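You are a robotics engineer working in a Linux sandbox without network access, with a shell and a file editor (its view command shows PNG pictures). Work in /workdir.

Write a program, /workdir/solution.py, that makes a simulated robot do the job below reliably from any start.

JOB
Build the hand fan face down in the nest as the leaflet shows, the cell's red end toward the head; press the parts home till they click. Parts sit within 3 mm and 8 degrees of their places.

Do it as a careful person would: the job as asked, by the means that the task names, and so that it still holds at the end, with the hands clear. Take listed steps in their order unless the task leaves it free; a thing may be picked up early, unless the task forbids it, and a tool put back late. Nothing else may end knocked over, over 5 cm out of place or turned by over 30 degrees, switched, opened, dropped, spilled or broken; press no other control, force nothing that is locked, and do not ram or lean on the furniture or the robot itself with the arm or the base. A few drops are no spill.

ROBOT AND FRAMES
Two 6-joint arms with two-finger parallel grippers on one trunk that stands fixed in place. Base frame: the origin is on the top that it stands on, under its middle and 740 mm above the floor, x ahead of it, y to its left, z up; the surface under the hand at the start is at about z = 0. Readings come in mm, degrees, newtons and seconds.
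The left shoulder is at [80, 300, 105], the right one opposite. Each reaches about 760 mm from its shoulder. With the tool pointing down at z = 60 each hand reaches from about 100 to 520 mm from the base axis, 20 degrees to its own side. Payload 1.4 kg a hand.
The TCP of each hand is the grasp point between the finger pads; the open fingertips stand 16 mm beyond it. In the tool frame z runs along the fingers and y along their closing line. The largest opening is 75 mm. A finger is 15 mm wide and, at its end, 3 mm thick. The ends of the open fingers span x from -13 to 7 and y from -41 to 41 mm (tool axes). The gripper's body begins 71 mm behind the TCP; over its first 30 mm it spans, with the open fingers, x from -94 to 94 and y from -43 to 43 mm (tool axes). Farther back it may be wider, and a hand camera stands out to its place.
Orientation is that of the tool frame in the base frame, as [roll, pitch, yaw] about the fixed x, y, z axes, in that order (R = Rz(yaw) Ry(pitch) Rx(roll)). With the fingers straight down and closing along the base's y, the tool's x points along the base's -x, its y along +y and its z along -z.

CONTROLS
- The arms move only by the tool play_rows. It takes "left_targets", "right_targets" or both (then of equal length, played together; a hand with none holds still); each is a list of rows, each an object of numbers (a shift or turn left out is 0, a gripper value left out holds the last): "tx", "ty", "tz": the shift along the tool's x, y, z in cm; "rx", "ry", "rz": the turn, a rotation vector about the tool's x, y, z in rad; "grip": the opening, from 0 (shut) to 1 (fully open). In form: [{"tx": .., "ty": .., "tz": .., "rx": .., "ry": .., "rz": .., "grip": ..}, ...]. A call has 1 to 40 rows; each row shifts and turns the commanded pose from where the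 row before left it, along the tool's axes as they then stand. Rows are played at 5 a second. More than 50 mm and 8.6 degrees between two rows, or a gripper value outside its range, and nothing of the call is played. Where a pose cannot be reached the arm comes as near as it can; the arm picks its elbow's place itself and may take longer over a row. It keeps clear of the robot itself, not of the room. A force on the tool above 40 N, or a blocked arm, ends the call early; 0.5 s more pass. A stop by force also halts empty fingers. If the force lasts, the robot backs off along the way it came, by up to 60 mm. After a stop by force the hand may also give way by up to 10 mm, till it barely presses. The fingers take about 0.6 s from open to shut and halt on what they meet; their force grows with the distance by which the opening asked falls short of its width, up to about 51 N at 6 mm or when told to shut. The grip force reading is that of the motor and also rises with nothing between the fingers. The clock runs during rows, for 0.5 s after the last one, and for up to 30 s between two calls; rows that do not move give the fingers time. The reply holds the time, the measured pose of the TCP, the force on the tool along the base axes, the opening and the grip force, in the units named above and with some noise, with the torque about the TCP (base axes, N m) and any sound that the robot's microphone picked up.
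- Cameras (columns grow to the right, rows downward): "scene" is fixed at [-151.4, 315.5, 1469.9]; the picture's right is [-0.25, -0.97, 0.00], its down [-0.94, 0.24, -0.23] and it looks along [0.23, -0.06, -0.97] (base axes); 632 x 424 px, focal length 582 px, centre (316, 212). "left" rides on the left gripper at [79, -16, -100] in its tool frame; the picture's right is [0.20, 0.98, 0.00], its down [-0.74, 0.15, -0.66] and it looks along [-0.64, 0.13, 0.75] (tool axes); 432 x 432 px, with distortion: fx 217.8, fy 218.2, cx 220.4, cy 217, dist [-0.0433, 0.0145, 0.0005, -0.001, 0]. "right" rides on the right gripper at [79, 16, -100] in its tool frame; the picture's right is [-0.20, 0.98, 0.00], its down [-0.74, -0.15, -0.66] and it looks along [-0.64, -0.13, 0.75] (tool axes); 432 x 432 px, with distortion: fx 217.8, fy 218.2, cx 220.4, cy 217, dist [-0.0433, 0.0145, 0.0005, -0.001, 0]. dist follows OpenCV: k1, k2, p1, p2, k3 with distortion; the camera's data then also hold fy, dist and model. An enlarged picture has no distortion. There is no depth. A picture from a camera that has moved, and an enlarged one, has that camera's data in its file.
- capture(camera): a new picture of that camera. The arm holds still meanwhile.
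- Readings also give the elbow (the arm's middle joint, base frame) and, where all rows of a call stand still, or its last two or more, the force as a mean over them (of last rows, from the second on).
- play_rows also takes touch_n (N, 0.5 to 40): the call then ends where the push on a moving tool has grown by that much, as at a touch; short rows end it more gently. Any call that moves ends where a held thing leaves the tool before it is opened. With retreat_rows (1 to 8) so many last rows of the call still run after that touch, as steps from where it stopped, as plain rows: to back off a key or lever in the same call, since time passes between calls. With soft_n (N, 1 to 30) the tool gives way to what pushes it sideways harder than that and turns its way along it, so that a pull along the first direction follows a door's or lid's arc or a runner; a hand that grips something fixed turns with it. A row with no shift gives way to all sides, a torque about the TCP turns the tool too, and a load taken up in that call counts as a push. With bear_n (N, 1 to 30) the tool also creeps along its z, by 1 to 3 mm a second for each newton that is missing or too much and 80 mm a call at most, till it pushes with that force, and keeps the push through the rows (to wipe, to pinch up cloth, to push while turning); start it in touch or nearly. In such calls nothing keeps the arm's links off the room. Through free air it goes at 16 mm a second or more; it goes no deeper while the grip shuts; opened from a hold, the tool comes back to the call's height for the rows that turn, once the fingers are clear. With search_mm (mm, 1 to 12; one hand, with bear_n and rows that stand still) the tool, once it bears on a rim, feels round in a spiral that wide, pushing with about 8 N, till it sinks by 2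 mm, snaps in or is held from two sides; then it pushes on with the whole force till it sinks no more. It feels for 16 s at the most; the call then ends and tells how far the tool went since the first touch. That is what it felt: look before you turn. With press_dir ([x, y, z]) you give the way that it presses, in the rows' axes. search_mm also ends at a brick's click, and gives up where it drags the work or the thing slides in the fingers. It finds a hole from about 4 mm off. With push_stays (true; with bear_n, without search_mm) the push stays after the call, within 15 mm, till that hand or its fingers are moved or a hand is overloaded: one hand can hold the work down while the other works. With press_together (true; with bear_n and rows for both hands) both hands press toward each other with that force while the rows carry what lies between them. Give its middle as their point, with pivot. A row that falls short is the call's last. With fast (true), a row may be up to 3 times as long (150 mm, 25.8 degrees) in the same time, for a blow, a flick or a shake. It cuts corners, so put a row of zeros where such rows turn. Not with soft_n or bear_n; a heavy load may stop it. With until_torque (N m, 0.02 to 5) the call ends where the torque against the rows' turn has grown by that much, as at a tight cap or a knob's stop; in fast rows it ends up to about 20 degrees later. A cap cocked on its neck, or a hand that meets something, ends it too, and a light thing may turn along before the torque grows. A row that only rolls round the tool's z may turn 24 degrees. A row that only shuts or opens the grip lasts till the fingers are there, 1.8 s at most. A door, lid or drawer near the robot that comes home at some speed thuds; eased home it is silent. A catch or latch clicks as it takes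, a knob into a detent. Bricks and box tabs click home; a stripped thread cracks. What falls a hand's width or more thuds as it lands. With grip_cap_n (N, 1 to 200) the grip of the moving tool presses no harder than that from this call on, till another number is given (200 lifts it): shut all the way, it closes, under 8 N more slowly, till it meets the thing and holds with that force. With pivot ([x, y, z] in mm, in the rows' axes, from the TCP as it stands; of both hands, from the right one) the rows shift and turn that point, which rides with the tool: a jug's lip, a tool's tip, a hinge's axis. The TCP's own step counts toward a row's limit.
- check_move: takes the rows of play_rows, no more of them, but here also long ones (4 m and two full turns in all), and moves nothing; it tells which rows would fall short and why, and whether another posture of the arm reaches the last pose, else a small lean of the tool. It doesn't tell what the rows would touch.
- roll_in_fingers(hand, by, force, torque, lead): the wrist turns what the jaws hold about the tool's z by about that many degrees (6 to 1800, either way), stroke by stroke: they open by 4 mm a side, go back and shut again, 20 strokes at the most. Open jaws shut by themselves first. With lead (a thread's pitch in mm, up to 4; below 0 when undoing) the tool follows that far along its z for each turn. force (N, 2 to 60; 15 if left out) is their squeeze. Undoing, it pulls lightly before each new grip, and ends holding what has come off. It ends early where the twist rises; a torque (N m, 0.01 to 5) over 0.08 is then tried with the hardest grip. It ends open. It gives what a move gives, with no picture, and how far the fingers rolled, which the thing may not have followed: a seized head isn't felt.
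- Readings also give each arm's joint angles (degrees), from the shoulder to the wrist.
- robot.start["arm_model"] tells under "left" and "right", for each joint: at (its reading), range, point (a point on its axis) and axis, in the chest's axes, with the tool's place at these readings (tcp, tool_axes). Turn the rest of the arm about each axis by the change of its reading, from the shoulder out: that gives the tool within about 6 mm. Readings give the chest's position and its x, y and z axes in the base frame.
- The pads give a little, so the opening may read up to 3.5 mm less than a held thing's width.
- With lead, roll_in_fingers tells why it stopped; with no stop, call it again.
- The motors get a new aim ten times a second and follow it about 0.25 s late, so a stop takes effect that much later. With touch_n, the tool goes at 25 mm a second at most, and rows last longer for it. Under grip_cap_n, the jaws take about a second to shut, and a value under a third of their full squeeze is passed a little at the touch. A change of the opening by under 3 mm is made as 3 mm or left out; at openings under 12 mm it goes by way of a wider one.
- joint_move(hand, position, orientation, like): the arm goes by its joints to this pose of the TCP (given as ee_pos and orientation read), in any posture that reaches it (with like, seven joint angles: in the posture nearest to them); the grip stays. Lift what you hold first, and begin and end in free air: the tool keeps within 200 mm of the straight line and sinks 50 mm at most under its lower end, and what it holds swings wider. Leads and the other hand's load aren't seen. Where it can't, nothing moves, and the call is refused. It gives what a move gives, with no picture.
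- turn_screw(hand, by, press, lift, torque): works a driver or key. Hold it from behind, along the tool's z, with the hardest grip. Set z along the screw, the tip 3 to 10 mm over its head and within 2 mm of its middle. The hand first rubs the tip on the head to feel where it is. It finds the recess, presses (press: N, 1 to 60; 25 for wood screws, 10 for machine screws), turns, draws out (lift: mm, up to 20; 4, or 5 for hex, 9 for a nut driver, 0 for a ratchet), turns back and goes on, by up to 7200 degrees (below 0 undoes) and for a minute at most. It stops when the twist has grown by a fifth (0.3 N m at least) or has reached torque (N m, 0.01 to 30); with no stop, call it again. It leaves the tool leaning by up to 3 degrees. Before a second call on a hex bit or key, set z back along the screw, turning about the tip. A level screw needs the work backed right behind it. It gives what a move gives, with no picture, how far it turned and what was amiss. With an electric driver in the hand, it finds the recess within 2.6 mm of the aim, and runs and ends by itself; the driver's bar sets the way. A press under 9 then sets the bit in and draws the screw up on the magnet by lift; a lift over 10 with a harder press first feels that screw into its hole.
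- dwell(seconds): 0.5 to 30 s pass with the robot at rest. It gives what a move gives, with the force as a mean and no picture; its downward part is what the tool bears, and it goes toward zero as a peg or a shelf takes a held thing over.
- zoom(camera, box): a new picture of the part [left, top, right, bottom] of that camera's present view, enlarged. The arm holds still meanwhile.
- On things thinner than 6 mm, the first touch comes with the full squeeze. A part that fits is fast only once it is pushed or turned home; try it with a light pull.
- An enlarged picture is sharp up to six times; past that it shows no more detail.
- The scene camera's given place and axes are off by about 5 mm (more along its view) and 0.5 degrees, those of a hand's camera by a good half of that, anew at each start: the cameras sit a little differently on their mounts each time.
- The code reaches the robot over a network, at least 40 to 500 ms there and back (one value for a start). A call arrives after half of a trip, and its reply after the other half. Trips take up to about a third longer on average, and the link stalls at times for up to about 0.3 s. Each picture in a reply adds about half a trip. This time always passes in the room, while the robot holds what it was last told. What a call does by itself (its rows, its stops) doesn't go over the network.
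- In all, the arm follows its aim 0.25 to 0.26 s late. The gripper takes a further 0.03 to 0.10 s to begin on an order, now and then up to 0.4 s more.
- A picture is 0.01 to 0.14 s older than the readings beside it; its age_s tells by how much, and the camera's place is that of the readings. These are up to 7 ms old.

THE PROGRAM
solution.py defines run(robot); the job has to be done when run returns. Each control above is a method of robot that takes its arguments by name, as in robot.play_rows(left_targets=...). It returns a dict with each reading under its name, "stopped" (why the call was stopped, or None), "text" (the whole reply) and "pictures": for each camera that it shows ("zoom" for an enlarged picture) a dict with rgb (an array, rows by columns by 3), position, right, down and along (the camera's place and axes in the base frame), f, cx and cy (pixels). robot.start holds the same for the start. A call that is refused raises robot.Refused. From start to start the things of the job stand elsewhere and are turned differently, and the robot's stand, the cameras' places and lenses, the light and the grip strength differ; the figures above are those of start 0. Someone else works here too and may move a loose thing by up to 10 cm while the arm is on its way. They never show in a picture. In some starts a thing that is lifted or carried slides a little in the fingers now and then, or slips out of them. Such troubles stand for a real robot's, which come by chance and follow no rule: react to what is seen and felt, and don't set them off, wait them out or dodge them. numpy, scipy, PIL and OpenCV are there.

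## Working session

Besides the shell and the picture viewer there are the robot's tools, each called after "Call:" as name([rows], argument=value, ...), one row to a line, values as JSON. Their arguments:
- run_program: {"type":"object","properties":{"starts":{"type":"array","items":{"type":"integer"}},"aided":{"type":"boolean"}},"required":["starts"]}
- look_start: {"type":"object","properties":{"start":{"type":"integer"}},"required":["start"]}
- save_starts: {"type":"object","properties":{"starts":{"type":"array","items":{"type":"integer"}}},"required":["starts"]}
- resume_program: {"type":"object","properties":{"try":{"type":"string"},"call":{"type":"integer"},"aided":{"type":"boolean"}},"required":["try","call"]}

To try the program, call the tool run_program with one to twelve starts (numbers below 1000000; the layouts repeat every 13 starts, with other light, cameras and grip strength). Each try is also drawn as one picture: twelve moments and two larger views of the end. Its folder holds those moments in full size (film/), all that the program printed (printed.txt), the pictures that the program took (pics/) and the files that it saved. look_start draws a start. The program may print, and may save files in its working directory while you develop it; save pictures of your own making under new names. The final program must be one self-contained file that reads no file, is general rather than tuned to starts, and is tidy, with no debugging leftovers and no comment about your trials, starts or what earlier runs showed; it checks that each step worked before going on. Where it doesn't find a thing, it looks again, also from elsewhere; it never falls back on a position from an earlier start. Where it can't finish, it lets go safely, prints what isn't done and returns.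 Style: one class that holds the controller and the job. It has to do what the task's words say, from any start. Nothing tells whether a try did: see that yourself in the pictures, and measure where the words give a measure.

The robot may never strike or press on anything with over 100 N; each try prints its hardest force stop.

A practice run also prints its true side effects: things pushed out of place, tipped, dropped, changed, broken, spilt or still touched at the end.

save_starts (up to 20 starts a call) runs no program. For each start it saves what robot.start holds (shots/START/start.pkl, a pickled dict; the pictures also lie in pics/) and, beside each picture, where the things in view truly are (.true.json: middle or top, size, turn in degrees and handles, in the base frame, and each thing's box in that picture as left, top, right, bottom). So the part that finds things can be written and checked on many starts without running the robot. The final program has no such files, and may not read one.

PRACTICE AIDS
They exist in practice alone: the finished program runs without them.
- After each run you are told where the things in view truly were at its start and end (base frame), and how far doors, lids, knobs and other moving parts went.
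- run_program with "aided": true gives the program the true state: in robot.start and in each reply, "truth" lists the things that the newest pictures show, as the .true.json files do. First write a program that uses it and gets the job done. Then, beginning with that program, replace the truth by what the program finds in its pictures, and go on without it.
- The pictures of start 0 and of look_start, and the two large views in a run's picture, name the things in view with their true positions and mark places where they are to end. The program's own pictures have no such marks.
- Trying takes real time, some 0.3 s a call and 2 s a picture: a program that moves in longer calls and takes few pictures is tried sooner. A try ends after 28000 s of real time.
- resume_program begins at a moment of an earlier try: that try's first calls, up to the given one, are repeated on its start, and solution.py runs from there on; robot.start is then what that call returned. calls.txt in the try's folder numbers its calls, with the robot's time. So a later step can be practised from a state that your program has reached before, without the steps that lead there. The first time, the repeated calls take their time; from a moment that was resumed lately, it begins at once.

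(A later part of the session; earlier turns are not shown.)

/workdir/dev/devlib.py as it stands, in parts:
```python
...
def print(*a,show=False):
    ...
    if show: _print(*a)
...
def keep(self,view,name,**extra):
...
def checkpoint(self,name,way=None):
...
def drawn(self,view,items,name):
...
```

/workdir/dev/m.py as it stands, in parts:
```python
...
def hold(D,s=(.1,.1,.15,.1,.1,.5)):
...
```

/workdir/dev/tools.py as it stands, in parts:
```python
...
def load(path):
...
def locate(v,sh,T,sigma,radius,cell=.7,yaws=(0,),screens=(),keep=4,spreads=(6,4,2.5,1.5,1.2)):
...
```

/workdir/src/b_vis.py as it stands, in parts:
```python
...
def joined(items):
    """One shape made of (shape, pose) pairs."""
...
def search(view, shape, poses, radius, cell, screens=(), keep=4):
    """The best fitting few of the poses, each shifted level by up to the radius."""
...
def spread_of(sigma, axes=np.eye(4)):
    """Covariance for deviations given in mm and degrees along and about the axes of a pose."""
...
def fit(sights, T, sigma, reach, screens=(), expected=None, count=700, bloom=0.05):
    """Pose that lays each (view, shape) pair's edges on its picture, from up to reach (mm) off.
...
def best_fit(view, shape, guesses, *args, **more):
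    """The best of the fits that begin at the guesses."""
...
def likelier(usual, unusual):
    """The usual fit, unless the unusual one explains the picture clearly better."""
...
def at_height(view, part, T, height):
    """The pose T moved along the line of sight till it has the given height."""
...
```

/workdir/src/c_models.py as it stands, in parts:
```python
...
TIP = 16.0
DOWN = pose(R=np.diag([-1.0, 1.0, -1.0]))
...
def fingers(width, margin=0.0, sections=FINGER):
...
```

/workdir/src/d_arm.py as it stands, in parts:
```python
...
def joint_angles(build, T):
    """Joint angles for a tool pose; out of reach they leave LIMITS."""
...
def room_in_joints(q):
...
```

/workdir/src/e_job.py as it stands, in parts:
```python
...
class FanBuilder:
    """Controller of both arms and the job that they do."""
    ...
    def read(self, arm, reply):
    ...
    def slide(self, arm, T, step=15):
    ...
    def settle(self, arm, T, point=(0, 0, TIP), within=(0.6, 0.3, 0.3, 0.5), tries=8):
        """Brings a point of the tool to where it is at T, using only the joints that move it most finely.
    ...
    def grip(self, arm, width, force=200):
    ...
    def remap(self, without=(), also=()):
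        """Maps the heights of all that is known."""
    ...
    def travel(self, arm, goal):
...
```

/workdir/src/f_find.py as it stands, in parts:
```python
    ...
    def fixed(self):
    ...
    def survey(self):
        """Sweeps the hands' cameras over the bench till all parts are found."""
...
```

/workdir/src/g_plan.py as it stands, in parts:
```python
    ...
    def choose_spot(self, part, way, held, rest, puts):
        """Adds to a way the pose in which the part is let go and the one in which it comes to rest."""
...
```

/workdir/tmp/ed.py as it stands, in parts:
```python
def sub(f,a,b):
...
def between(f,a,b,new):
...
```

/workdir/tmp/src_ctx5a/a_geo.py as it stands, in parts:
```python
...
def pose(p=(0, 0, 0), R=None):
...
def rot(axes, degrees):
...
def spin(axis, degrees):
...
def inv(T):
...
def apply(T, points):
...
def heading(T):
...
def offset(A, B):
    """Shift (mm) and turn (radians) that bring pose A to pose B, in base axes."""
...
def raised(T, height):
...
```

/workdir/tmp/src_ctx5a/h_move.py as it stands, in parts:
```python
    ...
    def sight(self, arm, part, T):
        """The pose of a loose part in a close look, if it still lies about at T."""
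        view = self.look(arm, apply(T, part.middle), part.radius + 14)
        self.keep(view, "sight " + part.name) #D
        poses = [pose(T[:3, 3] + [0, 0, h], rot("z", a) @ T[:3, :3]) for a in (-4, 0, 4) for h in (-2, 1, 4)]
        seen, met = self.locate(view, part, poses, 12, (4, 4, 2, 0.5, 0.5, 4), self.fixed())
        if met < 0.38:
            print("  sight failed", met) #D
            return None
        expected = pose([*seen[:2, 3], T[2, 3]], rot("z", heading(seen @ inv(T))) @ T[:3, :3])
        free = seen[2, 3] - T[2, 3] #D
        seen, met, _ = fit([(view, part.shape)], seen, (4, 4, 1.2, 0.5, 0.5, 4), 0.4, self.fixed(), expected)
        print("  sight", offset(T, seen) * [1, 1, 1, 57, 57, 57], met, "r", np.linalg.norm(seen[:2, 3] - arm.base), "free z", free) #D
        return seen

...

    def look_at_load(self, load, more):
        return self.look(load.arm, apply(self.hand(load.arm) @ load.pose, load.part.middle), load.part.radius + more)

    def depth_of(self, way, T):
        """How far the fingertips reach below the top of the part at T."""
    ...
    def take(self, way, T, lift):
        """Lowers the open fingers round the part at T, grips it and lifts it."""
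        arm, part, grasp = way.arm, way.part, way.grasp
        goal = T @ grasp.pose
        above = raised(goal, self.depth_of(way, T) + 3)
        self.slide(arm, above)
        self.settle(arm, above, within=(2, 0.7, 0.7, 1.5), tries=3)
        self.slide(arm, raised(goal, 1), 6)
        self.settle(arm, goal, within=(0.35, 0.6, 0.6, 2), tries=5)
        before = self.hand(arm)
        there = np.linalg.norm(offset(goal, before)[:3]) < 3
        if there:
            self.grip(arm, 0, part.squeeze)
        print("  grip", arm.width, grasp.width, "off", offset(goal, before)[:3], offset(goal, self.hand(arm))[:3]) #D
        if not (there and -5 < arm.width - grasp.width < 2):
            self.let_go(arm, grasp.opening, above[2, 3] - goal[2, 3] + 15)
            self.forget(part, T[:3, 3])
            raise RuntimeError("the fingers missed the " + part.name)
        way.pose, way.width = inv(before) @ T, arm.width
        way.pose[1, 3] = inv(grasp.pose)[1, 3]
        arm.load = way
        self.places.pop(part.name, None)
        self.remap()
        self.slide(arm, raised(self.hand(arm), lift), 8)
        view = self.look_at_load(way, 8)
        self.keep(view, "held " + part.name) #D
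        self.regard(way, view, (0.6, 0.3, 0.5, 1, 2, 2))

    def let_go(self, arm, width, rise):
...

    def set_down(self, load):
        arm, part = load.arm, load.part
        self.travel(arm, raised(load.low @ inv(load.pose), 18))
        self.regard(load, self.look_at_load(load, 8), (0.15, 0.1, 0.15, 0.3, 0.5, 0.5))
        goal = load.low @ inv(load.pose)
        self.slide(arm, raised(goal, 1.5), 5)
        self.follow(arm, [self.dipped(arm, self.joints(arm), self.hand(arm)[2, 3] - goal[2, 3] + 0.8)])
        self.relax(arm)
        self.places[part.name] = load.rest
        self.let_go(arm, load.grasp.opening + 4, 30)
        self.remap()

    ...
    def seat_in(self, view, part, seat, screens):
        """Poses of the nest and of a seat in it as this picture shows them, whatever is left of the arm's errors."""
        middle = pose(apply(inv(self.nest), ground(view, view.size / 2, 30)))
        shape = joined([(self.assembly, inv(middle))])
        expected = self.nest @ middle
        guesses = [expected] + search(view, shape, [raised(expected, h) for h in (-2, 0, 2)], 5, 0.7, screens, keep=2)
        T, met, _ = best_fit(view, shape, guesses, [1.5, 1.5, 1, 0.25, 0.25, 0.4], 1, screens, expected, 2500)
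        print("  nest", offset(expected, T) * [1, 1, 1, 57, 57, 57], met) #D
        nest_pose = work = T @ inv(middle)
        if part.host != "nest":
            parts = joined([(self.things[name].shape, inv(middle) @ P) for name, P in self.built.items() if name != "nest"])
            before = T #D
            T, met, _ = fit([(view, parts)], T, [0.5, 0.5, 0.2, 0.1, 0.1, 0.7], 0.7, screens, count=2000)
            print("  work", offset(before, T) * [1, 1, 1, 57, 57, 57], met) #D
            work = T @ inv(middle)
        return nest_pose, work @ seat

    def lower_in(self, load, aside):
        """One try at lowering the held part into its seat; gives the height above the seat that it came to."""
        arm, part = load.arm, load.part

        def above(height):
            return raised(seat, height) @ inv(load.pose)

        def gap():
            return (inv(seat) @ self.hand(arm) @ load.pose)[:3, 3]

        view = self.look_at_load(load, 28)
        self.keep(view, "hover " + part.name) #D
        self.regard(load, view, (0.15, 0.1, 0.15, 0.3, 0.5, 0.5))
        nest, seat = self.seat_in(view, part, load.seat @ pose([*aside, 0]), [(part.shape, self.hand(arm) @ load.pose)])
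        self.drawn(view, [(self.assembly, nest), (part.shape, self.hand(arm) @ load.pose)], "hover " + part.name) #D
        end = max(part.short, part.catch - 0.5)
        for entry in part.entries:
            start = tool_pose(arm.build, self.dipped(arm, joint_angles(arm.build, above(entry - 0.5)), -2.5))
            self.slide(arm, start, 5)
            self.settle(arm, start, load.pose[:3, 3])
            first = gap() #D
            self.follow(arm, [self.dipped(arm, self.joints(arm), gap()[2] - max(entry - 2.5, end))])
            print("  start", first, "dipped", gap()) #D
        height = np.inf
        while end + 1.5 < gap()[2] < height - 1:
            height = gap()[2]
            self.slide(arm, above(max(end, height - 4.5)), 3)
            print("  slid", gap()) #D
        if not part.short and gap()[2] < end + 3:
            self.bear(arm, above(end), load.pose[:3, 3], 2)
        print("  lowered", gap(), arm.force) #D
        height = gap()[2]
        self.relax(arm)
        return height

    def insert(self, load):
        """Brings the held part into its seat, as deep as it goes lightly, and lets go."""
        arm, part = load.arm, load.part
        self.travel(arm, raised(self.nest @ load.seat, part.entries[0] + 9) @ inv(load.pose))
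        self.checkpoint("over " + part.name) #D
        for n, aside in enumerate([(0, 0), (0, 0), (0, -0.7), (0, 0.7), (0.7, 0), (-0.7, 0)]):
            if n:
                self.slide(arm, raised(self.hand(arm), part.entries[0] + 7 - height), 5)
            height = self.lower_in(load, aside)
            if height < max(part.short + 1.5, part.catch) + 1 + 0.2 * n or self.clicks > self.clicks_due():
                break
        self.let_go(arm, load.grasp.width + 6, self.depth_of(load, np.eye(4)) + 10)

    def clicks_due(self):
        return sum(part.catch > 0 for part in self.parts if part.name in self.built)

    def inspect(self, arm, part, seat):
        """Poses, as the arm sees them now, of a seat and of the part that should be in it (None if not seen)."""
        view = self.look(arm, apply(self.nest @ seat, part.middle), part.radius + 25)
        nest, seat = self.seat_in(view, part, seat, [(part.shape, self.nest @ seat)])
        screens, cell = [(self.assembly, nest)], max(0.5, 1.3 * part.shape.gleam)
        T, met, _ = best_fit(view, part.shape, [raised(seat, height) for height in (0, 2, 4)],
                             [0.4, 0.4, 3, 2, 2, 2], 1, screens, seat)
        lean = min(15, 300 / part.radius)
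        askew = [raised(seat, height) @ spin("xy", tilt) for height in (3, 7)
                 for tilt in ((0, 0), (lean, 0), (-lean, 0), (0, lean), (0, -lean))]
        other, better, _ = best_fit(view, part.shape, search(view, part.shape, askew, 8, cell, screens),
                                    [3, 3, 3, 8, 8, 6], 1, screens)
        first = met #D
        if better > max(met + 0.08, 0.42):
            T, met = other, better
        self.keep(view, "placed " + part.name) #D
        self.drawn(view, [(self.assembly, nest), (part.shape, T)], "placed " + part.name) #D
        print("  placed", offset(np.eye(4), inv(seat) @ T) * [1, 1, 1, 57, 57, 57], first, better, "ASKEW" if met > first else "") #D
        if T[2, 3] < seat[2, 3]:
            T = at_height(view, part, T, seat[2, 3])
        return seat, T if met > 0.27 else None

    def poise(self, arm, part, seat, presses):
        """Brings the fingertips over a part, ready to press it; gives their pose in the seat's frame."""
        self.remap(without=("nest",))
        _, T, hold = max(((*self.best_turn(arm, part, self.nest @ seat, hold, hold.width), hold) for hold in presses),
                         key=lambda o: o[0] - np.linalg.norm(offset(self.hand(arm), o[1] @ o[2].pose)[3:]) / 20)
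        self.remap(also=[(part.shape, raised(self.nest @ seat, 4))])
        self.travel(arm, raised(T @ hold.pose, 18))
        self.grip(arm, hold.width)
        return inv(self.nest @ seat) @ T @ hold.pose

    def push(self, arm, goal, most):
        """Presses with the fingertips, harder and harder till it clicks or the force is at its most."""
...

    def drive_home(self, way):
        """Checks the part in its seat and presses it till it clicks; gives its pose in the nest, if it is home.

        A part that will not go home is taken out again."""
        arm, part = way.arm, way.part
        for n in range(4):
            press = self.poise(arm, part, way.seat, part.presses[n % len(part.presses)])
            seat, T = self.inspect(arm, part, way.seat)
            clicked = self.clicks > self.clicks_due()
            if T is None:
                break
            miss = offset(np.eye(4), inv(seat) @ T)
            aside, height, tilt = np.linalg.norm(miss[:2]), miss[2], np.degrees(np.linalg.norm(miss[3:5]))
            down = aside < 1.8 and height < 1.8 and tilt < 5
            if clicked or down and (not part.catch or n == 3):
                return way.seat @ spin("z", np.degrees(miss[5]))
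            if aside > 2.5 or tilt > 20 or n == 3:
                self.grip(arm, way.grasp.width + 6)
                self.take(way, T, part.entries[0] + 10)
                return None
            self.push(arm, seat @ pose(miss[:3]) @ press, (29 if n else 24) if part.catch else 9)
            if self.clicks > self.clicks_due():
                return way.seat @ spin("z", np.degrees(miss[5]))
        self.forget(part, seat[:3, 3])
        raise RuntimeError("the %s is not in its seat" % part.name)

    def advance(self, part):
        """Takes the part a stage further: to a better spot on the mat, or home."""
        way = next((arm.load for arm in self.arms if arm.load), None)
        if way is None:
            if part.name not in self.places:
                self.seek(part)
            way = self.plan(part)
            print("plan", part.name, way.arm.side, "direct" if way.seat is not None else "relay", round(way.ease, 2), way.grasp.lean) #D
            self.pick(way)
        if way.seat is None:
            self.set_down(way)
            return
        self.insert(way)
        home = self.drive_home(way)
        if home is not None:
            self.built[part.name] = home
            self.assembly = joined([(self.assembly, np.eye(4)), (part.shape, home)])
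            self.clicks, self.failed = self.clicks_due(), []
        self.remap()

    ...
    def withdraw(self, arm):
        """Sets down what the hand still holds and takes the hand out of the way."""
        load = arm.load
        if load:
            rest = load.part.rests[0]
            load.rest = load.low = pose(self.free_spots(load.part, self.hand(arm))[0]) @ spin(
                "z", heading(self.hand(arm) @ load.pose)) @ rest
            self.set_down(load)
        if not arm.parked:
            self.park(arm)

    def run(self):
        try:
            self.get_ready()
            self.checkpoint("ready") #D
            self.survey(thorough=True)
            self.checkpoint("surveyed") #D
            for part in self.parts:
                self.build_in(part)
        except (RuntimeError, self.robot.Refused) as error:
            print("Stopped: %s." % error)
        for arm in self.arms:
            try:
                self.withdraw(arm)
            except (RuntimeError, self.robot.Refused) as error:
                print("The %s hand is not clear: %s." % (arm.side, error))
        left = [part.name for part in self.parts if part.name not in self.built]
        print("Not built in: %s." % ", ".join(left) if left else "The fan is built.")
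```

```bash
cd /workdir && cat src/f_find.py src/g_plan.py src/z_run.py && cat dev/devlib.py dev/full.py dev/off.py dev/res.sh dev/sm.py mk
```

```text
    # ------------------------------------------------------------ finding the parts

    def blobs(self, view):
        """Patches on the mat that nothing known accounts for, the largest first."""
        uv = np.stack(np.meshgrid(*map(np.arange, view.size)), -1)
        floor, bare = ground(view, uv), green(view)
        scale = view.f / max(np.linalg.norm(floor[len(uv) // 2, len(uv) // 2] - view.T[:3, 3]), 1)
        brush = round_kernel(int(np.clip(2.5 * scale, 2, 8)))
        hidden = screened(view)
        hidden[[0, -1]] = hidden[:, [0, -1]] = 1
        known = np.uint8((self.maps[6][cells(floor)] == TALL) | (np.linalg.norm(floor - view.T[:3, 3], axis=-1) > 700))
        for shape, T in self.standing():
            known |= silhouette(view, shape, T)
        dark = view.smooth.max(2) < 110
        for arm in self.arms:
            known |= dark & (np.abs(floor[..., :2] - arm.base) < (42, 106)).all(-1)
        hidden, known = cv2.dilate(hidden, round_kernel(3)), cv2.dilate(known, brush)
        odd = cv2.morphologyEx(np.uint8(~bare) & ~(hidden | known), cv2.MORPH_OPEN, np.ones((2, 2)))
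        count, labels, stats, _ = cv2.connectedComponentsWithStats(cv2.morphologyEx(odd, cv2.MORPH_CLOSE, brush))
        found = []
        for k in 1 + np.flatnonzero(stats[1:, 4] > 20):
            mask = np.uint8(labels == k)
            centre, size = cv2.minEnclosingCircle(cv2.findNonZero(mask))
            point = ground(view, centre, 8)
            scale = pixels_per_mm(view, point)
            border = cv2.dilate(mask, round_kernel(2)) > mask
            sized = 6 < size / scale < 130 and stats[k, 4] / scale ** 2 > 60
            if sized and known[border].mean() < 0.45 and bare[border].mean() > 0.3:
                found.append(SimpleNamespace(mask=mask > 0, centre=centre, point=point, radius=size / scale,
                                             cut=hidden[border].mean() > 0.03))
        return sorted(found, key=lambda blob: -blob.radius)

    def locate(self, view, part, poses, radius, sigma=(5, 5, 1.5, 1, 1, 6), screens=()):
        """The best fit of a part near one of the poses."""
        cell = max(0.7, part.radius / 35, 1.3 * part.shape.gleam)
        guesses = [T for T in search(view, part.shape, poses, radius, cell, screens, 16) if tinted(view, part, T)]
        return best_fit(view, part.shape, guesses[:4], sigma, 1.2 * cell, screens, count=600)

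    def lying_at(self, part, point, rest, height):
        """Poses of a part at rest with its middle over the point, turned every way."""
        middle = apply(rest, part.middle)
        period = part.period if rest[2, 2] > 0.9 else 360
        step = 15 if period == 15 else int(np.clip(150 / part.radius, 4, 10))
        over = pose([*-middle[:2], 0]) @ rest
        return [pose([*point[:2], height]) @ spin("z", a) @ over for a in range(0, period, step)]

    def identify(self, view, blob):
        """Notes which thing the blob is and where that lies; tells whether it is a thing of the job."""
        bare, options = green(view), []
        for part in self.things.values():
            if part.name in self.built or not 0.6 < part.radius / blob.radius < 2:
                continue
            for rest in part.rests:
                point = ground(view, blob.centre, apply(rest, part.middle)[2])
                poses = self.lying_at(part, point, rest, 0)
                seen = self.locate(view, part, poses, 5 + 0.3 * part.radius, screens=self.fixed())
                if seen.met < 0.42 or abs(seen.T[2, 3] - rest[2, 3]) > 9:
                    continue
                covered = silhouette(view, part.shape, seen.T)
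                hull = cv2.fillConvexPoly(covered * 0, cv2.convexHull(cv2.findNonZero(covered)), 1)
                explained = cv2.dilate(hull, round_kernel(5))[blob.mask].mean()
                filled = 1 - bare[covered > 0].mean()
                print("   ", part.name, "%.2f %.2f %.2f z%.1f" % (seen.met, explained, filled, seen.T[2, 3] - rest[2, 3])) #D
                if explained > 0.7 and filled > 0.3:
                    options.append((seen.met + explained + filled / 2, part, at_height(view, part, seen.T, rest[2, 3])))
        if not options:
            return False
        score, part, T = max(options, key=lambda o: o[0])
        if part.name not in self.places or score > part.score - 0.15:
            self.places[part.name], part.score = T, score
            print("found", part.name, T[:3, 3], round(heading(T)), round(score, 2)) #D
        return True

    def fixed(self):
        return [(self.assembly, self.nest)]

    def scan(self, arm, tried):
        """Takes a wide look and a close one at everything new in it. What stays unclear is noted as a doubt."""
        view = self.look(arm)
        self.note_mat(view, 650)
        self.remap()
        self.keep(view, "wide") #D
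        for blob in self.blobs(view):
            if blob.cut or sum(np.linalg.norm(blob.point - point) < 12 for point in tried) > 2:
                self.doubts.append((blob.point, blob.radius))
                continue
            near = self.look(arm, blob.point, 1.25 * blob.radius + 15)
            self.keep(near, "blob") #D
            print("  blob", blob.point, round(blob.radius, 1)) #D
            tried.append(blob.point)
            close = [other for other in self.blobs(near) if np.linalg.norm(other.point - blob.point) < blob.radius]
            if close and not self.identify(near, close[0]):
                self.doubts.append((blob.point, blob.radius))
        if "pallet" in self.places:
            self.scan_pallet(arm, view)
        self.remap()

    def scan_pallet(self, arm, view):
        for point in apply(self.places["pallet"], grid(PEDESTALS, [0], [14])):
            missing = [part for part in self.missing() if part.name in ("cooler tile", "driver board", "wire loop")]
            if not missing or any(np.linalg.norm(T[:3, 3] - point) < 10 for T in self.places.values()):
                continue
            self.doubts.append((point, 20))
            if unscreened(view, point + grid([-20, 20], [-20, 20], [0])).all():
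                near = self.look(arm, point, 30)
                self.keep(near, "pedestal") #D
                fits = [(self.locate(near, part, self.lying_at(part, point, np.eye(4), 14), 8), part)
                        for part in missing]
                seen, part = max(fits, key=lambda f: f[0].met)
                print("  pedestal", [(f[1].name, round(float(f[0].met), 2)) for f in fits]) #D
                if seen.met > 0.46:
                    self.places[part.name], part.score = at_height(near, part, seen.T, 14), 2

    def missing(self):
        return [part for part in self.parts if part.name not in self.places and part.name not in self.built]

    def explained(self, point):
        """Whether a part is known to lie at the point."""
        boxes = [(self.things[name], apply(inv(T), point)) for name, T in self.places.items()
                 if name != "pallet" or point[2] < 13]
        return any((np.abs(X - part.middle) < np.ptp(part.shape.V, axis=0) / 2 + 12).all() for part, X in boxes)

    def look_down_on(self, point, radius, before):
        """Brings a hand to where its camera sees the point steeply, and not from where it was seen before."""
        options = []
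        for arm in self.arms:
            ring = point + min(radius + 10, 70) * np.array([(1, 0, 0), (0, 1, 0), (-1, 0, 0), (0, -1, 0)])
            for q in self.views_of(arm, ring, -0.15, 500):
                ray = (tool_pose(arm.build, q) @ arm.mount)[:3, 3] - point
                novelty = min([np.linalg.norm(ray + point - eye) for eye in before], default=150)
                merit = unit(ray)[2] - np.linalg.norm(ray) / 1500 + min(novelty, 150) / 500 - 0.1 * arm.parked
                options.append((merit, arm, tool_pose(arm.build, q)))
        if not options:
            return None
        _, arm, T = max(options, key=lambda o: o[0])
        self.grip(arm, 0)
        self.travel(arm, T)
        return arm

    def clear_up(self, wanted, tried):
        """Takes a better look at each doubtful place, twice at most, till the wanted parts are found."""
        visits = []
        while self.doubts and len(visits) < 16 and any(part.name not in self.places for part in wanted):
            point, radius = self.doubts.pop(0)
            before = [eye for place, eye in visits if np.linalg.norm(place - point) < 45]
            if len(before) < 2 and not self.explained(point):
                print("doubt", point, radius) #D
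                arm = self.look_down_on(point, radius, before)
                if arm:
                    visits.append((point, (self.hand(arm) @ arm.mount)[:3, 3]))
                    self.scan(arm, tried)
        self.doubts = []

    def survey(self):
        """Sweeps the hands' cameras over the bench till all parts are found."""
        tried = []
        for arm in self.arms:
            bearings = np.arange(-60, 101, 26) * arm.outward
            posts = [self.post(arm, b, 170, 150) for b in bearings]
            for T in posts + [self.post(arm, b, 250, 220, 24) for b in bearings[::-1]]:
                if self.missing() and self.airy(arm, joint_angles(arm.build, T), 12):
                    self.travel(arm, T)
                    self.grip(arm, 0)
                    self.scan(arm, tried)
            self.doubts.sort(key=lambda doubt: np.linalg.norm(doubt[0] - self.nest[:3, 3]))
            self.clear_up(self.missing(), tried)

    def forget(self, part, point):
        """Notes that a part has to be sought again, beginning at the point."""
        part.near = point
        gone = [part.name]
        if point[2] > 10 and "pallet" in self.places and part.name in self.places:
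            gone += [name for name, T in self.places.items() if name == "pallet" or abs(T[2, 3] - 14) < 0.1]
        self.places = {name: T for name, T in self.places.items() if name not in gone}

    def seek(self, part):
        """Looks for a part round where it last was, then all over the bench."""
        if part.near is not None:
            around = np.array([(0, 0), (80, 0), (0, 80), (-80, 0), (0, -80)])
            self.doubts = [(np.append(part.near[:2] + step, 8), 50) for step in around]
            self.clear_up([part], [])
        if part.name not in self.places and part.searches < 2:
            part.searches += 1
            self.survey()
        if part.name not in self.places:
            raise RuntimeError("the %s is not to be seen" % part.name)

    # ------------------------------------------------------------ choosing hand and grasp

    def comfort(self, arm, T, opening):
        """How much room the arm has at a pose: 0 where it cannot be taken, 1 where there is plenty."""
        q = joint_angles(arm.build, T)
        over = self.eased(arm, raised(T, 45))
        joints = min(room_in_joints(q), room_in_joints(over))
        if joints < 2.5:
            return 0
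        near = min(room_from_self(arm, q, T, opening), room_from_self(arm, over, raised(T, 45), opening))
        if near < 4:
            return 0
        body = next((share for margin, share in ((21, 1), (12, 0.8), (6, 0.4))
                     if self.body_room(arm, q, T, margin) > 6), 0)
        tips = body and next((share for margin, share in ((6, 1), (3, 0.9), (1, 0.5))
                              if self.finger_room(T, opening, margin) > 1), 0)
        failures = sum(np.abs(offset(T, F) * [1, 1, 1, 40, 40, 40]).max() < 10 for F in self.failed)
        return 0.5 ** failures * body * tips * min(1, near / 15) * min(1, 0.6 + joints / 25) * (1 - abs(q[5]) / 900)

    def best_turn(self, arm, part, T, grasp, opening):
        """The most comfortable of the poses that look the same as T, for this grasp."""
        turns = part.turns if T[2, 2] > 0.9 else [np.eye(4)]
        return max(((self.comfort(arm, T @ S @ grasp.pose, opening), T @ S) for S in turns), key=lambda o: o[0])

    def seat_of(self, part):
        return self.built[part.host] @ pose(part.seat)

    def puts(self, part):
        """Hands and grasps that can bring the part to its seat, with their comfort and the seat's turn."""
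        self.remap(without=(part.name, "nest"))
        options = [(arm, grasp, *self.best_turn(arm, part, self.nest @ self.seat_of(part), grasp, grasp.width + 5))
                   for arm in self.arms for grasp in part.grasps]
        self.remap(without=(part.name,))
        return [(arm, grasp, ease * (1 - grasp.lean / 60), seat) for arm, grasp, ease, seat in options if ease]

    def direct(self, part, T, puts):
        """The best way from the pose T straight into the seat."""
        options = [SimpleNamespace(ease=ease * pick, part=part, arm=arm, grasp=grasp, start=start,
                                   seat=inv(self.nest) @ seat)
                   for arm, grasp, ease, seat in puts if T[2, 2] > 0.9
                   for pick, start in [self.best_turn(arm, part, T, grasp, grasp.opening)] if pick]
        return max(options, key=lambda o: o.ease, default=None)

    def side_grasps(self, part, leans):
        """Grasps across a part that lies on its side, leaning toward its top."""
        lying, middle = part.rests[1], apply(part.rests[1], [0, 0, 6])
        grasps = [grasp for a, way in ((90, -1), (270, 1))
                  for grasp in holds(middle - [0, 0, 2], part.grasps[0].width, (a,), way * np.array(leans))]
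        for grasp in grasps:
            grasp.pose = inv(lying) @ grasp.pose
        return grasps

    def free_spots(self, part, origin):
        """Bare places on the mat for a part, the handiest first."""
        bare = ndimage.binary_closing(self.mat, iterations=8) & (self.maps[0][::MAT_CELL, ::MAT_CELL] < 0)
        room = ndimage.distance_transform_edt(bare)[::5, ::5] * MAT_CELL - part.radius
        points = mat_points()[::5, ::5]
        merit = np.minimum(room, 40) * 6 - np.abs(np.linalg.norm(points[..., :2] - self.arms[0].base, axis=-1) - 260)
        merit -= 0.3 * sum(np.linalg.norm(points - T[:3, 3], axis=-1) for T in (origin, self.nest))
        return points[room > 12][np.argsort(-merit[room > 12])]

    def relay(self, part, puts):
        """The best way to a spot on the mat from which the part gets on: upright, or in reach of a good grasp."""
        T, upright = self.places[part.name], part.rests[0]
        if T[2, 2] > 0.9:
            straight_down = [grasp for grasp in (*part.grasps, *part.handles) if not grasp.lean]
            ways = [([leaning(g, lean) for g in straight_down for lean in (0, 15, -15, 28, -28, 36)], upright, upright)]
        else:
            ways = [(self.side_grasps(part, [31]), spin("x", 26), upright),
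                    (self.side_grasps(part, [0, 15, -15, 30, -30]), part.rests[1], part.rests[1])]
        for grasps, held, rest in ways:
            picks = [SimpleNamespace(ease=ease * (1 - grasp.lean / 90), part=part, arm=arm, grasp=grasp, start=start,
                                     seat=None)
                     for arm in self.arms for grasp in grasps
                     for ease, start in [self.best_turn(arm, part, T, grasp, grasp.opening)] if ease]
            for way in sorted(picks, key=lambda o: -o.ease)[:6]:
                if self.choose_spot(part, way, held, rest, puts):
                    return way
        return None

    def choose_spot(self, part, way, held, rest, puts):
        """Adds to a way the pose in which the part is let go and the one in which it comes to rest."""
        options = []
        for spot in self.free_spots(part, way.start):
            if len(options) > 25:
                break
            for a in range(0, 360, 30):
                place = pose(spot) @ spin("z", a) @ pose([*-apply(rest, part.middle)[:2], 0])
                low = raised(place @ held, -apply(held, part.shape.V)[:, 2].min())
                ease = self.comfort(way.arm, low @ way.grasp.pose, way.grasp.opening)
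                if ease > 0.5 and rest[2, 2] > 0.9:
                    onward = self.direct(part, place @ rest, puts)
                    options += [(ease * onward.ease, low, place @ rest)] if onward else []
                elif ease > 0.5:
                    onward = max(self.comfort(self.arms[0], place @ rest @ grasp.pose, grasp.opening)
                                 for grasp in self.side_grasps(part, [31]))
                    options += [(ease * onward, low, place @ rest)] if onward else []
        if options:
            _, way.low, way.rest = max(options, key=lambda o: o[0])
        return bool(options)

    def plan(self, part):
        puts = self.puts(part)
        way = self.direct(part, self.places[part.name], puts)
        if way is None or way.ease < 0.12:
            way = self.relay(part, puts) or way
        self.remap()
        if way is None:
            raise RuntimeError("no grasp reaches the " + part.name)
        return way


def run(robot):
    FanBuilder(robot).run()


import json, os, pickle, time, re, sys
np.set_printoptions(precision=2,suppress=True,linewidth=170)
NAMES={'front housing':'front housing','ceramic cooler tile':'cooler tile','round grille':'grille','copper heat sink':'heat sink','small motor':'motor','small rotor':'rotor','bare frame':'frame','driver board':'driver board','banded cell':'cell','cell clamp':'cell clamp','wire loop':'wire loop','open back shell':'back shell','trim ring':'trim ring','parts pallet':'pallet'}
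def save(name,view,**extra):
    os.makedirs('my',exist_ok=True)
    cv2.imwrite(f'my/{name}.png',view.rgb[...,::-1])
    json.dump(dict(f=view.f,cx=view.c[0]+.5,cy=view.c[1]+.5,cam=view.T)|extra,open(f'my/{name}.json','w'),default=lambda x:x.tolist())
def start_no(): return int(re.search(r'start(\d+)',os.getcwd()).group(1))
def truth():
    j=json.load(open(f'/workdir/shots/{start_no()%13}/pics/000_scene.true.json'));return {NAMES.get(t['name'],t['name']):t for t in j['things']}
_print=print
def print(*a,show=False):
    with open('log.txt','a') as f: _print(*[round(x,2) if isinstance(x,float) else x for x in a],file=f)
    if show: _print(*a)
class Counted:
    def __init__(s,r,n=0): s.r,s.n,s.start,s.Refused=r,n,r.start,r.Refused
    def __getattr__(s,k):
        f=getattr(s.r,k)
        def g(**kw): s.n+=1;return f(**kw)
        return g
def keep(self,view,name,**extra):
    if view.screens: extra|=dict(hand=view.screens[0][1],w=min(self.arms,key=lambda a:np.linalg.norm(self.hand(a)[:3,3]-view.T[:3,3])).width)
    save('%04d_%s'%(self.robot.n,name.replace(' ','_')),view,**extra)
def heard(self,reply,only=False):
    if only and 'heard' not in reply['text']: return
    odd=[l for l in reply['text'].split('\n') if l and not re.match(r'(time|left_|right_|chest|stops so far|\w+ joints allow)',l)]
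    if odd or reply['stopped']: print('  #%d'%self.robot.n,reply['stopped'] or '',' | '.join(odd)[:260])
def checkpoint(self,name,way=None):
    d={k:v for k,v in self.__dict__.items() if k not in('robot','maps','blocked','parts','things','assembly')}
    d['way']=way;d['notes']={n:{k:v for k,v in vars(p).items() if k in('score','near')} for n,p in self.things.items()}
    pickle.dump((self.robot.n,d,self.robot.start),open('cp_%04d_%s.pk'%(self.robot.n,name.replace(' ','_')),'wb'));print('== checkpoint',self.robot.n,name,'t %.0f cpu %.0f'%(time.time()-T0,time.process_time()))
def drawn(self,view,items,name):
    im=cv2.resize(view.rgb[...,::-1],None,fx=1.5,fy=1.5,interpolation=cv2.INTER_CUBIC)
    for k,(sh,T) in enumerate(items):
        e,s=visible(view,sh,T,[i for i in items if i[0] is not sh],[1500,400][k>0])
        for p in (project(view,apply(T,on_edges(sh,e,s)[0]))+.5)*1.5-.5: cv2.circle(im,tuple(np.int32(p*16)),12,[(0,255,255),(0,0,255)][k>0],-1,cv2.LINE_AA,4)
    os.makedirs('ov',exist_ok=True);cv2.imwrite('ov/%04d_%s.jpg'%(self.robot.n,name.replace(' ','_')),im)
FanBuilder.drawn=drawn
T0=time.time()
FanBuilder.keep,FanBuilder.heard,FanBuilder.checkpoint=keep,heard,checkpoint
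def restore(robot,path):
    n,d,start=pickle.load(open(path,'rb'));R=Counted(robot,n);R.start=start;J=FanBuilder(R);J.__dict__.update(d)
    for n,p in J.things.items(): vars(p).update(J.notes[n])
    for A in J.arms:
        if A.load: A.load.part=J.things[A.load.part.name]
    J.assembly=joined([(nest() if k=='nest' else J.things[k].shape,T) for k,T in J.built.items()]);J.remap();return J
def run(robot):
    J=FanBuilder(Counted(robot))
    try: J.run()
    except Exception:
        import traceback;print(traceback.format_exc());_print('CRASH')
    _print(len(J.built)-1,'built')
# offline access to a checkpoint: J=off(path)
import glob,types
exec(''.join(open(f).read() for f in sorted(glob.glob('/workdir/src/[a-y]_*.py')))+open('/workdir/dev/devlib.py').read())
print=_print
def off(path):
    n,d,start=pickle.load(open(path,'rb'))
    return restore(types.SimpleNamespace(start=start,Refused=Exception),path)
#!/bin/sh
# res.sh checkpoint.pk nparts [python line] : resume body building the next nparts
cat > /workdir/tmp/body.py <<Y
def run(robot):
    J=restore(robot,'$(realpath $1)')
    $3
    for part in [p for p in J.parts if p.name not in J.built][:$2]:
        J.build_in(part)
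Y
/workdir/mk tmp/body.py
# sm.py runs/NNN* : compact summary of logs
import sys,re
for d in sys.argv[1:]:
    L=[l.rstrip() for l in open(d+'/log.txt') if 'settle' not in l]
    out=[];cur=[];last=''
    for l in L:
        s=l.strip()
        if s.startswith('plan'): cur.append(('R' if 'relay' in s else 'D')+s.split()[-4][0]+('' if float(s.split()[-2])>.4 else '(%s)'%s.split()[-2]))
        elif s.startswith('lowered'): cur.append('L%.0f'%float(re.findall(r'-?\d+\.\d*',s)[2]))
        elif s.startswith('push'): cur.append('P'+s.split()[1])
        elif 'SLID' in s: cur.append('SLID'+s[s.index('['):s.index(']')+1].replace('  ',' '))
        elif 'ASKEW' in s: cur.append('ASKEW'+s[s.index('['):s.index(']')+1].replace('  ',' '))
        elif s.startswith('TROUBLE'): cur.append('<<'+s[8:]+'>>')
        elif s.startswith('sight failed'): cur.append('nosight')
        elif s.startswith('#'): cur.append('*' if s.endswith('heard: snap') else '{'+s[:150]+'}')
        elif s.startswith('== checkpoint'):
            last=s
            m=re.match(r'== checkpoint (\d+) (built .*|ready|surveyed) t',s)
            if m: out.append(m[2].replace('built ','').split()[-1]+'@'+m[1]+':'+''.join(c if c=='*' else ' '+c for c in cur));cur=[]
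        elif re.match(r'Stopped|Not built|The |Traceback|\w+Error',s): cur.append('!!'+s[:120])
    print('##',d,last[last.find(' t '):]);print(' | '.join(out+[' '.join(cur)]))
#!/bin/sh
# mk body.py : dev build (with #D lines, devlib, body).  mk : final build
cd /workdir
if [ -n "$1" ]; then cat src/[a-y]_*.py dev/devlib.py $1 > solution.py; else cat src/[a-z]_*.py | grep -v '#D$' > solution.py; fi
python3 -m py_compile solution.py && echo built
```

```bash
cd /workdir && cat tmp/ed.py && cat > tmp/e1.py <<'EOF'
exec(open('/workdir/tmp/ed.py').read())
H='src/h_move.py'
between(H,'        seen, met = self.locate(view, part, poses, 12','    def look_at_load','''        seen = self.locate(view, part, poses, 12, (4, 4, 2, 0.5, 0.5, 4), self.fixed())
        if seen.met < 0.38:
            print("  sight failed", seen.met) #D
            return None
        expected = pose([*seen.T[:2, 3], T[2, 3]], rot("z", heading(seen.T @ inv(T))) @ T[:3, :3])
        free = seen.T[2, 3] - T[2, 3] #D
        seen = fit([(view, part.shape)], seen.T, (4, 4, 1.2, 0.5, 0.5, 4), 0.4, self.fixed(), expected)
        print("  sight", offset(T, seen.T) * [1, 1, 1, 57, 57, 57], seen.met, "r", np.linalg.norm(seen.T[:2, 3] - arm.base), "free z", free) #D
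        return seen.T

    def regard(self, load, view, sigma):
        """Updates the pose of the held part from a picture, allowing for its having slid in the fingers."""
        shape, hand = load.part.shape, self.hand(load.arm)
        expected, cell = hand @ load.pose, max(0.5, 1.3 * shape.gleam)
        guesses = [expected] + search(view, shape, [expected], 3, cell, keep=2)
        held = best_fit(view, shape, guesses, spread_of(sigma, hand), 0.6, expected=expected, bloom=0.1)
        slides = [hand @ pose([0, 0, TIP + z]) @ spin("y", a) @ pose([0, 0, -TIP]) @ load.pose
                  for z in (-3, 0, 3, 6) for a in range(-18, 19, 6)]
        slid = best_fit(view, shape, search(view, shape, slides, 9, cell),
                        spread_of((1.5, 0.5, 4, 2, 6, 2), hand), 0.8, bloom=0.1)
        seen = likelier(held, slid)
        before = load.pose #D
        if seen.met > 0.33:
            load.pose = inv(hand) @ seen.T
        print("  in hand", offset(before, load.pose) * [1, 1, 1, 57, 57, 57], held.met, held.gain, slid.met, slid.gain, "SLID" if seen is slid else "") #D

''')
sub(H,'self.regard(way, view, (0.6, 0.3, 0.5, 1, 2, 2))','self.regard(way, view, (1.2, 0.3, 0.5, 1, 2, 2))')
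between(H,'        T, met, _ = best_fit(view, shape, guesses, [1.5','    def lower_in','''        seen = best_fit(view, shape, guesses, [1.5, 1.5, 1, 0.25, 0.25, 0.4], 1, screens, expected, 2500)
        print("  nest", offset(expected, seen.T) * [1, 1, 1, 57, 57, 57], seen.met) #D
        nest_pose = work = seen.T @ inv(middle)
        if part.host != "nest":
            parts = joined([(self.things[name].shape, inv(middle) @ T)
                            for name, T in self.built.items() if name != "nest"])
            before = seen.T #D
            seen = fit([(view, parts)], seen.T, [0.5, 0.5, 0.2, 0.1, 0.1, 0.7], 0.7, screens, count=2000)
            print("  work", offset(before, seen.T) * [1, 1, 1, 57, 57, 57], seen.met) #D
            work = seen.T @ inv(middle)
        return nest_pose, work @ seat

''')
sub(H,'''        nest, seat = self.seat_in(view, part, load.seat @ pose([*aside, 0]), [(part.shape, self.hand(arm) @ load.pose)])
''','''        nest, seat = self.seat_in(view, part, load.seat, [(part.shape, self.hand(arm) @ load.pose)])
        seat = pose([*self.hand(arm)[:2, :2] @ aside, 0]) @ seat
''')
sub(H,'''        print("  lowered", gap(), arm.force) #D
''','''        print("  lowered", gap(), arm.force) #D
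        self.second_opinion(load, seat, nest) #D
''')
between(H,'    def insert','    def clicks_due','''    def insert(self, load):
        """Brings the held part into its seat, as deep as it goes lightly; tells whether it went in."""
        arm, part = load.arm, load.part
        self.travel(arm, raised(self.nest @ load.seat, part.entries[0] + 9) @ inv(load.pose))
        self.checkpoint("over " + part.name) #D
        for n, aside in enumerate([(0, 0), (0, 0), (1.1, 0), (-1.1, 0), (0, 0.8), (0, -0.8)]):
            height = self.lower_in(load, aside)
            if height < max(part.short + 1.5, part.catch) + 1 + 0.2 * n or self.clicks > self.clicks_due():
                self.let_go(arm, load.grasp.width + 6, self.depth_of(load, np.eye(4)) + 10)
                return True
            self.slide(arm, raised(self.hand(arm), part.entries[0] + 7 - height), 5)
        return False

''')
between(H,'        T, met, _ = best_fit(view, part.shape, [raised(seat','    def poise','''        flat = best_fit(view, part.shape, [raised(seat, height) for height in (0, 2, 4)],
                        [0.4, 0.4, 3, 2, 2, 2], 1, screens, seat, bloom=0.1)
        lean = min(15, 300 / part.radius)
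        poses = [raised(seat, height) @ spin("xy", tilt) for height in (3, 7)
                 for tilt in ((0, 0), (lean, 0), (-lean, 0), (0, lean), (0, -lean))]
        askew = best_fit(view, part.shape, search(view, part.shape, poses, 8, cell, screens),
                         [3, 3, 3, 8, 8, 6], 1, screens, bloom=0.1)
        seen = likelier(flat, askew)
        T = seen.T if seen.T[2, 3] > seat[2, 3] else at_height(view, part, seen.T, seat[2, 3])
        self.keep(view, "placed " + part.name, seat=seat, nest=nest) #D
        self.drawn(view, [(self.assembly, nest), (part.shape, seen.T)], "placed " + part.name) #D
        print("  placed", offset(np.eye(4), inv(seat) @ seen.T) * [1, 1, 1, 57, 57, 57], flat.met, flat.gain, askew.met, askew.gain, "ASKEW" if seen is askew else "") #D
        return seat, T if seen.met > 0.27 else None

''')
sub(H,'self.travel(arm, raised(T @ hold.pose, 18))','self.travel(arm, raised(T @ hold.pose, 28))')
sub(H,'''    def drive_home(self, way):''','''    def centre(self, way, seat):
        """Pinches from all sides, just above the guides, to nudge a part that has stayed on them into the seat."""
        arm, part = way.arm, way.part
        level = raised(seat, part.entries[0] + 0.8 - apply(way.grasp.pose, [0, 0, TIP])[2])
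        poses = [level @ S @ way.grasp.pose for S in part.turns]
        for pair in (poses[::2], poses[1::2]):
            T = max(pair, key=lambda T: room_in_joints(joint_angles(arm.build, T)))
            self.grip(arm, way.grasp.width + 12)
            self.travel(arm, raised(T, 22))
            self.slide(arm, raised(T, 1), 6)
            self.settle(arm, T, within=(0.4, 0.4, 0.4, 2))
            self.grip(arm, way.grasp.width + 0.6, 8)
            self.let_go(arm, way.grasp.width + 6, 22)

    def drive_home(self, way):''')
sub(H,'''            if aside > 2.5 or tilt > 20 or n == 3:
                self.grip(arm, way.grasp.width + 6)
                self.take(way, T, part.entries[0] + 10)
                return None
            self.push(arm, seat @ pose(miss[:3]) @ press, (29 if n else 24) if part.catch else 9)
''','''            if part.short and aside < 5 and n < 2:
                print("centre") #D
                self.centre(way, seat)
            elif aside > 2.5 or tilt > 20 or n == 3:
                self.grip(arm, way.grasp.width + 6)
                self.take(way, T, part.entries[0] + 10)
                return None
            else:
                self.push(arm, seat @ pose(miss[:3]) @ press, (29 if n else 24) if part.catch else 9)
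''')
sub(H,'''        if way.seat is None:
            self.set_down(way)
            return
        self.insert(way)
        home''','''        if way.seat is not None and not self.insert(way):
            self.lay_aside(way)
        if way.seat is None:
            self.set_down(way)
            return
        home''')
sub(H,'''    def set_down(self, load):''','''    def lay_aside(self, load):
        """Chooses a spot on the mat for a part that was meant for its seat."""
        puts, rest = self.puts(load.part), load.part.rests[0]
        self.remap()
        if not self.choose_spot(load.part, load, rest, rest, puts):
            raise RuntimeError("there is no room to set the %s down" % load.part.name)
        self.failed.append(self.nest @ load.seat @ load.grasp.pose)
        load.seat = None

    def set_down(self, load):''')
between(H,'''        load = arm.load
        if load:''','''        if not arm.parked:''','''        if arm.load:
            if arm.load.seat is not None:
                self.lay_aside(arm.load)
            self.set_down(arm.load)
''')
sub(H,'self.survey(thorough=True)','self.survey()')
EOF
python3 tmp/e1.py && cat >> dev/devlib.py <<'EOF'
def second_opinion(self,load,seat,nest):
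    arm,part=load.arm,load.part
    view=self.look_at_load(load,20);P=self.hand(arm)@load.pose
    self.keep(view,'lowered '+part.name,seat=seat,nest=nest,part=P)
    nest2,seat2=self.seat_in(view,part,load.seat,[(part.shape,P)])
    f=fit([(view,part.shape)],P,spread_of((.3,.2,.5,.5,1,1),self.hand(arm)),.6,[(self.assembly,nest2)],bloom=.1)
    self.drawn(view,[(self.assembly,nest2),(part.shape,f.T)],'lowered '+part.name)
    H=inv(pose(R=self.hand(arm)[:3,:3]@DOWN[:3,:3]))[:3,:3]
    print('  visual gap',H@(f.T[:3,3]-seat2[:3,3]),'encoder',H@(P[:3,3]-seat[:3,3]),'yaw %.1f'%heading(inv(seat2)@f.T),f.met)
FanBuilder.second_opinion=second_opinion
EOF
./mk dev/full.py && grep -n "locate\|fit(" dev/tools.py
```

```text
def sub(f,a,b):
    f='/workdir/src/'+f;s=open(f).read();assert s.count(a)==1,(f,a,s.count(a));open(f,'w').write(s.replace(a,b))
def between(f,a,b,new):
    f='/workdir/src/'+f;s=open(f).read();assert s.count(a)==1,(f,a,s.count(a));i=s.index(a);j=s.index(b,i+1) if b else len(s);open(f,'w').write(s[:i]+new+s[j:])
built
48:            v=d['v'];d['T'],d['q'],_=fit([(v,sh)],d['T'],d['sigma'],spread/pixels_per_mm(v,d['T'][:3,3]),d.get('screens',()),d['T0'],count);T=d['T']
63:def locate(v,sh,T,sigma,radius,cell=.7,yaws=(0,),screens=(),keep=4,spreads=(6,4,2.5,1.5,1.2)):
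66:    return max((fit([(v,sh)],C,sigma,1.2*cell,screens)[:2] for C in c),key=lambda r:r[1])Traceback (most recent call last):
  File "/workdir/tmp/e1.py", line 3, in <module>
    between(H,'        seen, met = self.locate(view, part, poses, 12','    def look_at_load','''        seen = self.locate(view, part, poses, 12, (4, 4, 2, 0.5, 0.5, 4), self.fixed())
    ~~~~~~~^^^^^^^^^^^^^^^^^^^^^^^^^^^^^^^^^^^^^^^^^^^^^^^^^^^^^^^^^^^^^^^^^^^^^^^^^^^^^^^^^^^^^^^^^^^^^^^^^^^^^^^^^^^^^^^^^^^^^^^^^^^^^^^^^^^^^^^^^^^^^^^^^^^^^^^^^^^^^^^^^^^^^^^^^^^^
            if seen.met < 0.38:
            ^^^^^^^^^^^^^^^^^^^
    ...<23 lines>...
    
    
    ''')
    ^^^^
  File "<string>", line 4, in between
FileNotFoundError: [Errno 2] No such file or directory: '/workdir/src/src/h_move.py'
```

```bash
cd /workdir && sed -i "s#H='src/h_move.py'#H='h_move.py'#" tmp/e1.py && python3 tmp/e1.py && cat >> dev/devlib.py <<'EOF'
def second_opinion(self,load,seat,nest):
    arm,part=load.arm,load.part
    view=self.look_at_load(load,20);P=self.hand(arm)@load.pose
    self.keep(view,'lowered '+part.name,seat=seat,nest=nest,part=P)
    nest2,seat2=self.seat_in(view,part,load.seat,[(part.shape,P)])
    f=fit([(view,part.shape)],P,spread_of((.3,.2,.5,.5,1,1),self.hand(arm)),.6,[(self.assembly,nest2)],bloom=.1)
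    self.drawn(view,[(self.assembly,nest2),(part.shape,f.T)],'lowered '+part.name)
    H=inv(pose(R=self.hand(arm)[:3,:3]@DOWN[:3,:3]))[:3,:3]
    print('  visual gap',H@(f.T[:3,3]-seat2[:3,3]),'encoder',H@(P[:3,3]-seat[:3,3]),'yaw %.1f'%heading(inv(seat2)@f.T),f.met)
FanBuilder.second_opinion=second_opinion
EOF
grep -c second_opinion dev/devlib.py; ./mk dev/full.py; cat dev/tools.py | sed -n 40,66p; python3 - <<'EOF'
import json
for s in range(13):
    j=json.load(open(f'/workdir/shots/{s}/pics/000_scene.true.json'))
    if s==0: print(json.dumps(j['things'][0]),[t['name'] for t in j['things']])
EOF
ls runs | tail -8; ls runs/032_start13
```

```text
2
built
def bundle(build,P,data,free,spreads=(3,2,1.5,1.2,1.2),psig=1.0,count=1500):
    """data: list of dict(v,T,sigma,screens,T0); joint fit of params and poses"""
    P=dict(P);P0=dict(P);n=len(free)
    for d in data:d.setdefault('T0',d['T'].copy())
    for spread in spreads:
        sh=solid(build(**P));dV=[(solid(build(**(P|{k:P[k]+.01}))).V-sh.V)/.01 for k in free]
        H=np.eye(n)/psig**2;b=np.array([P0[k]-P[k] for k in free])/psig**2;back=[]
        for d in data:
            v=d['v'];d['T'],d['q'],_=fit([(v,sh)],d['T'],d['sigma'],spread/pixels_per_mm(v,d['T'][:3,3]),d.get('screens',()),d['T0'],count);T=d['T']
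            e,s=visible(v,sh,T,d.get('screens',()),count)
            if len(e)<10:continue
            X,al=on_edges(sh,e,s);X=apply(T,X);uv,nm=lines(v,X,al@T[:3,:3].T);off,w=match(v,uv,nm,spread,sh.gleam*pixels_per_mm(v,T[:3,3]));w=w/(spread**2+2*off**2)
            J=slopes(v,X,nm,T[:3,3]);E=sh.edges[e]
            K=np.stack([((D[E[:,0]]*(1-s[:,None])+D[E[:,1]]*s[:,None])@T[:3,:3].T*J[:,:3]).sum(1) for D in dV],1)
            firm=np.linalg.inv(spread_of(d['sigma']))
            A=firm+J.T@(J*w[:,None]);a=J.T@(off*w)+firm@offset(T,d['T0']);B=J.T@(K*w[:,None])
            H+=K.T@(K*w[:,None])-B.T@np.linalg.solve(A,B);b+=K.T@(off*w)-B.T@np.linalg.solve(A,a);back.append((d,A,a,B))
        st=np.linalg.solve(H,b)
        for k,x in zip(free,st):P[k]+=x
        for d,A,a,B in back: d['T']=nudged(d['T'],np.linalg.solve(A,a-B@st))
    sd=np.sqrt(np.diag(np.linalg.inv(H)))
    print(' '.join(f'{k}={P[k]:.2f}'+(f'(±{s:.2f})' if s>.08 else '')+',' for k,s in zip(free,sd)));print('q',np.array([d['q'] for d in data]))
    return P
def locate(v,sh,T,sigma,radius,cell=.7,yaws=(0,),screens=(),keep=4,spreads=(6,4,2.5,1.5,1.2)):
    c=search(v,sh,[pose(T[:3,3],rot('z',a)@T[:3,:3]) for a in yaws],radius,cell,screens,keep)
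    if not c: return T,0
    return max((fit([(v,sh)],C,sigma,1.2*cell,screens)[:2] for C in c),key=lambda r:r[1])
{"name": "front housing", "centre": [170.0, 53.0, 13.0], "size": [59.0, 59.0, 26.0], "yaw": 150.0, "tilt": 0, "foot_top_z": [0.0, 26.0], "box": [372, 191, 396, 215]} ['front housing', 'ceramic cooler tile', 'round grille', 'copper heat sink', 'small motor', 'small rotor', 'bare frame', 'driver board', 'banded cell', 'cell clamp', 'open back shell', 'trim ring', 'hand fan leaflet', 'carton of trim rings', 'parts pallet', 'carton of rotors']
031_start3
031_start8
032_start13
032_start14
032_start15
032_start16
032_start17
032_start18
calls.txt
cp_0045_ready.pk
cp_0122_surveyed.pk
cp_0138_over_front_housing.pk
cp_0152_built_front_housing.pk
cp_0168_over_cooler_tile.pk
cp_0223_built_cooler_tile.pk
cp_0237_over_heat_sink.pk
cp_0317_trouble.pk
cp_0388_trouble.pk
cp_0459_trouble.pk
cp_0472_trouble.pk
cp_0484_trouble.pk
cp_0496_trouble.pk
cp_0508_trouble.pk
cp_0520_trouble.pk
film
film.png
log.txt
my
ov
pics
printed.txt
solution.py
```

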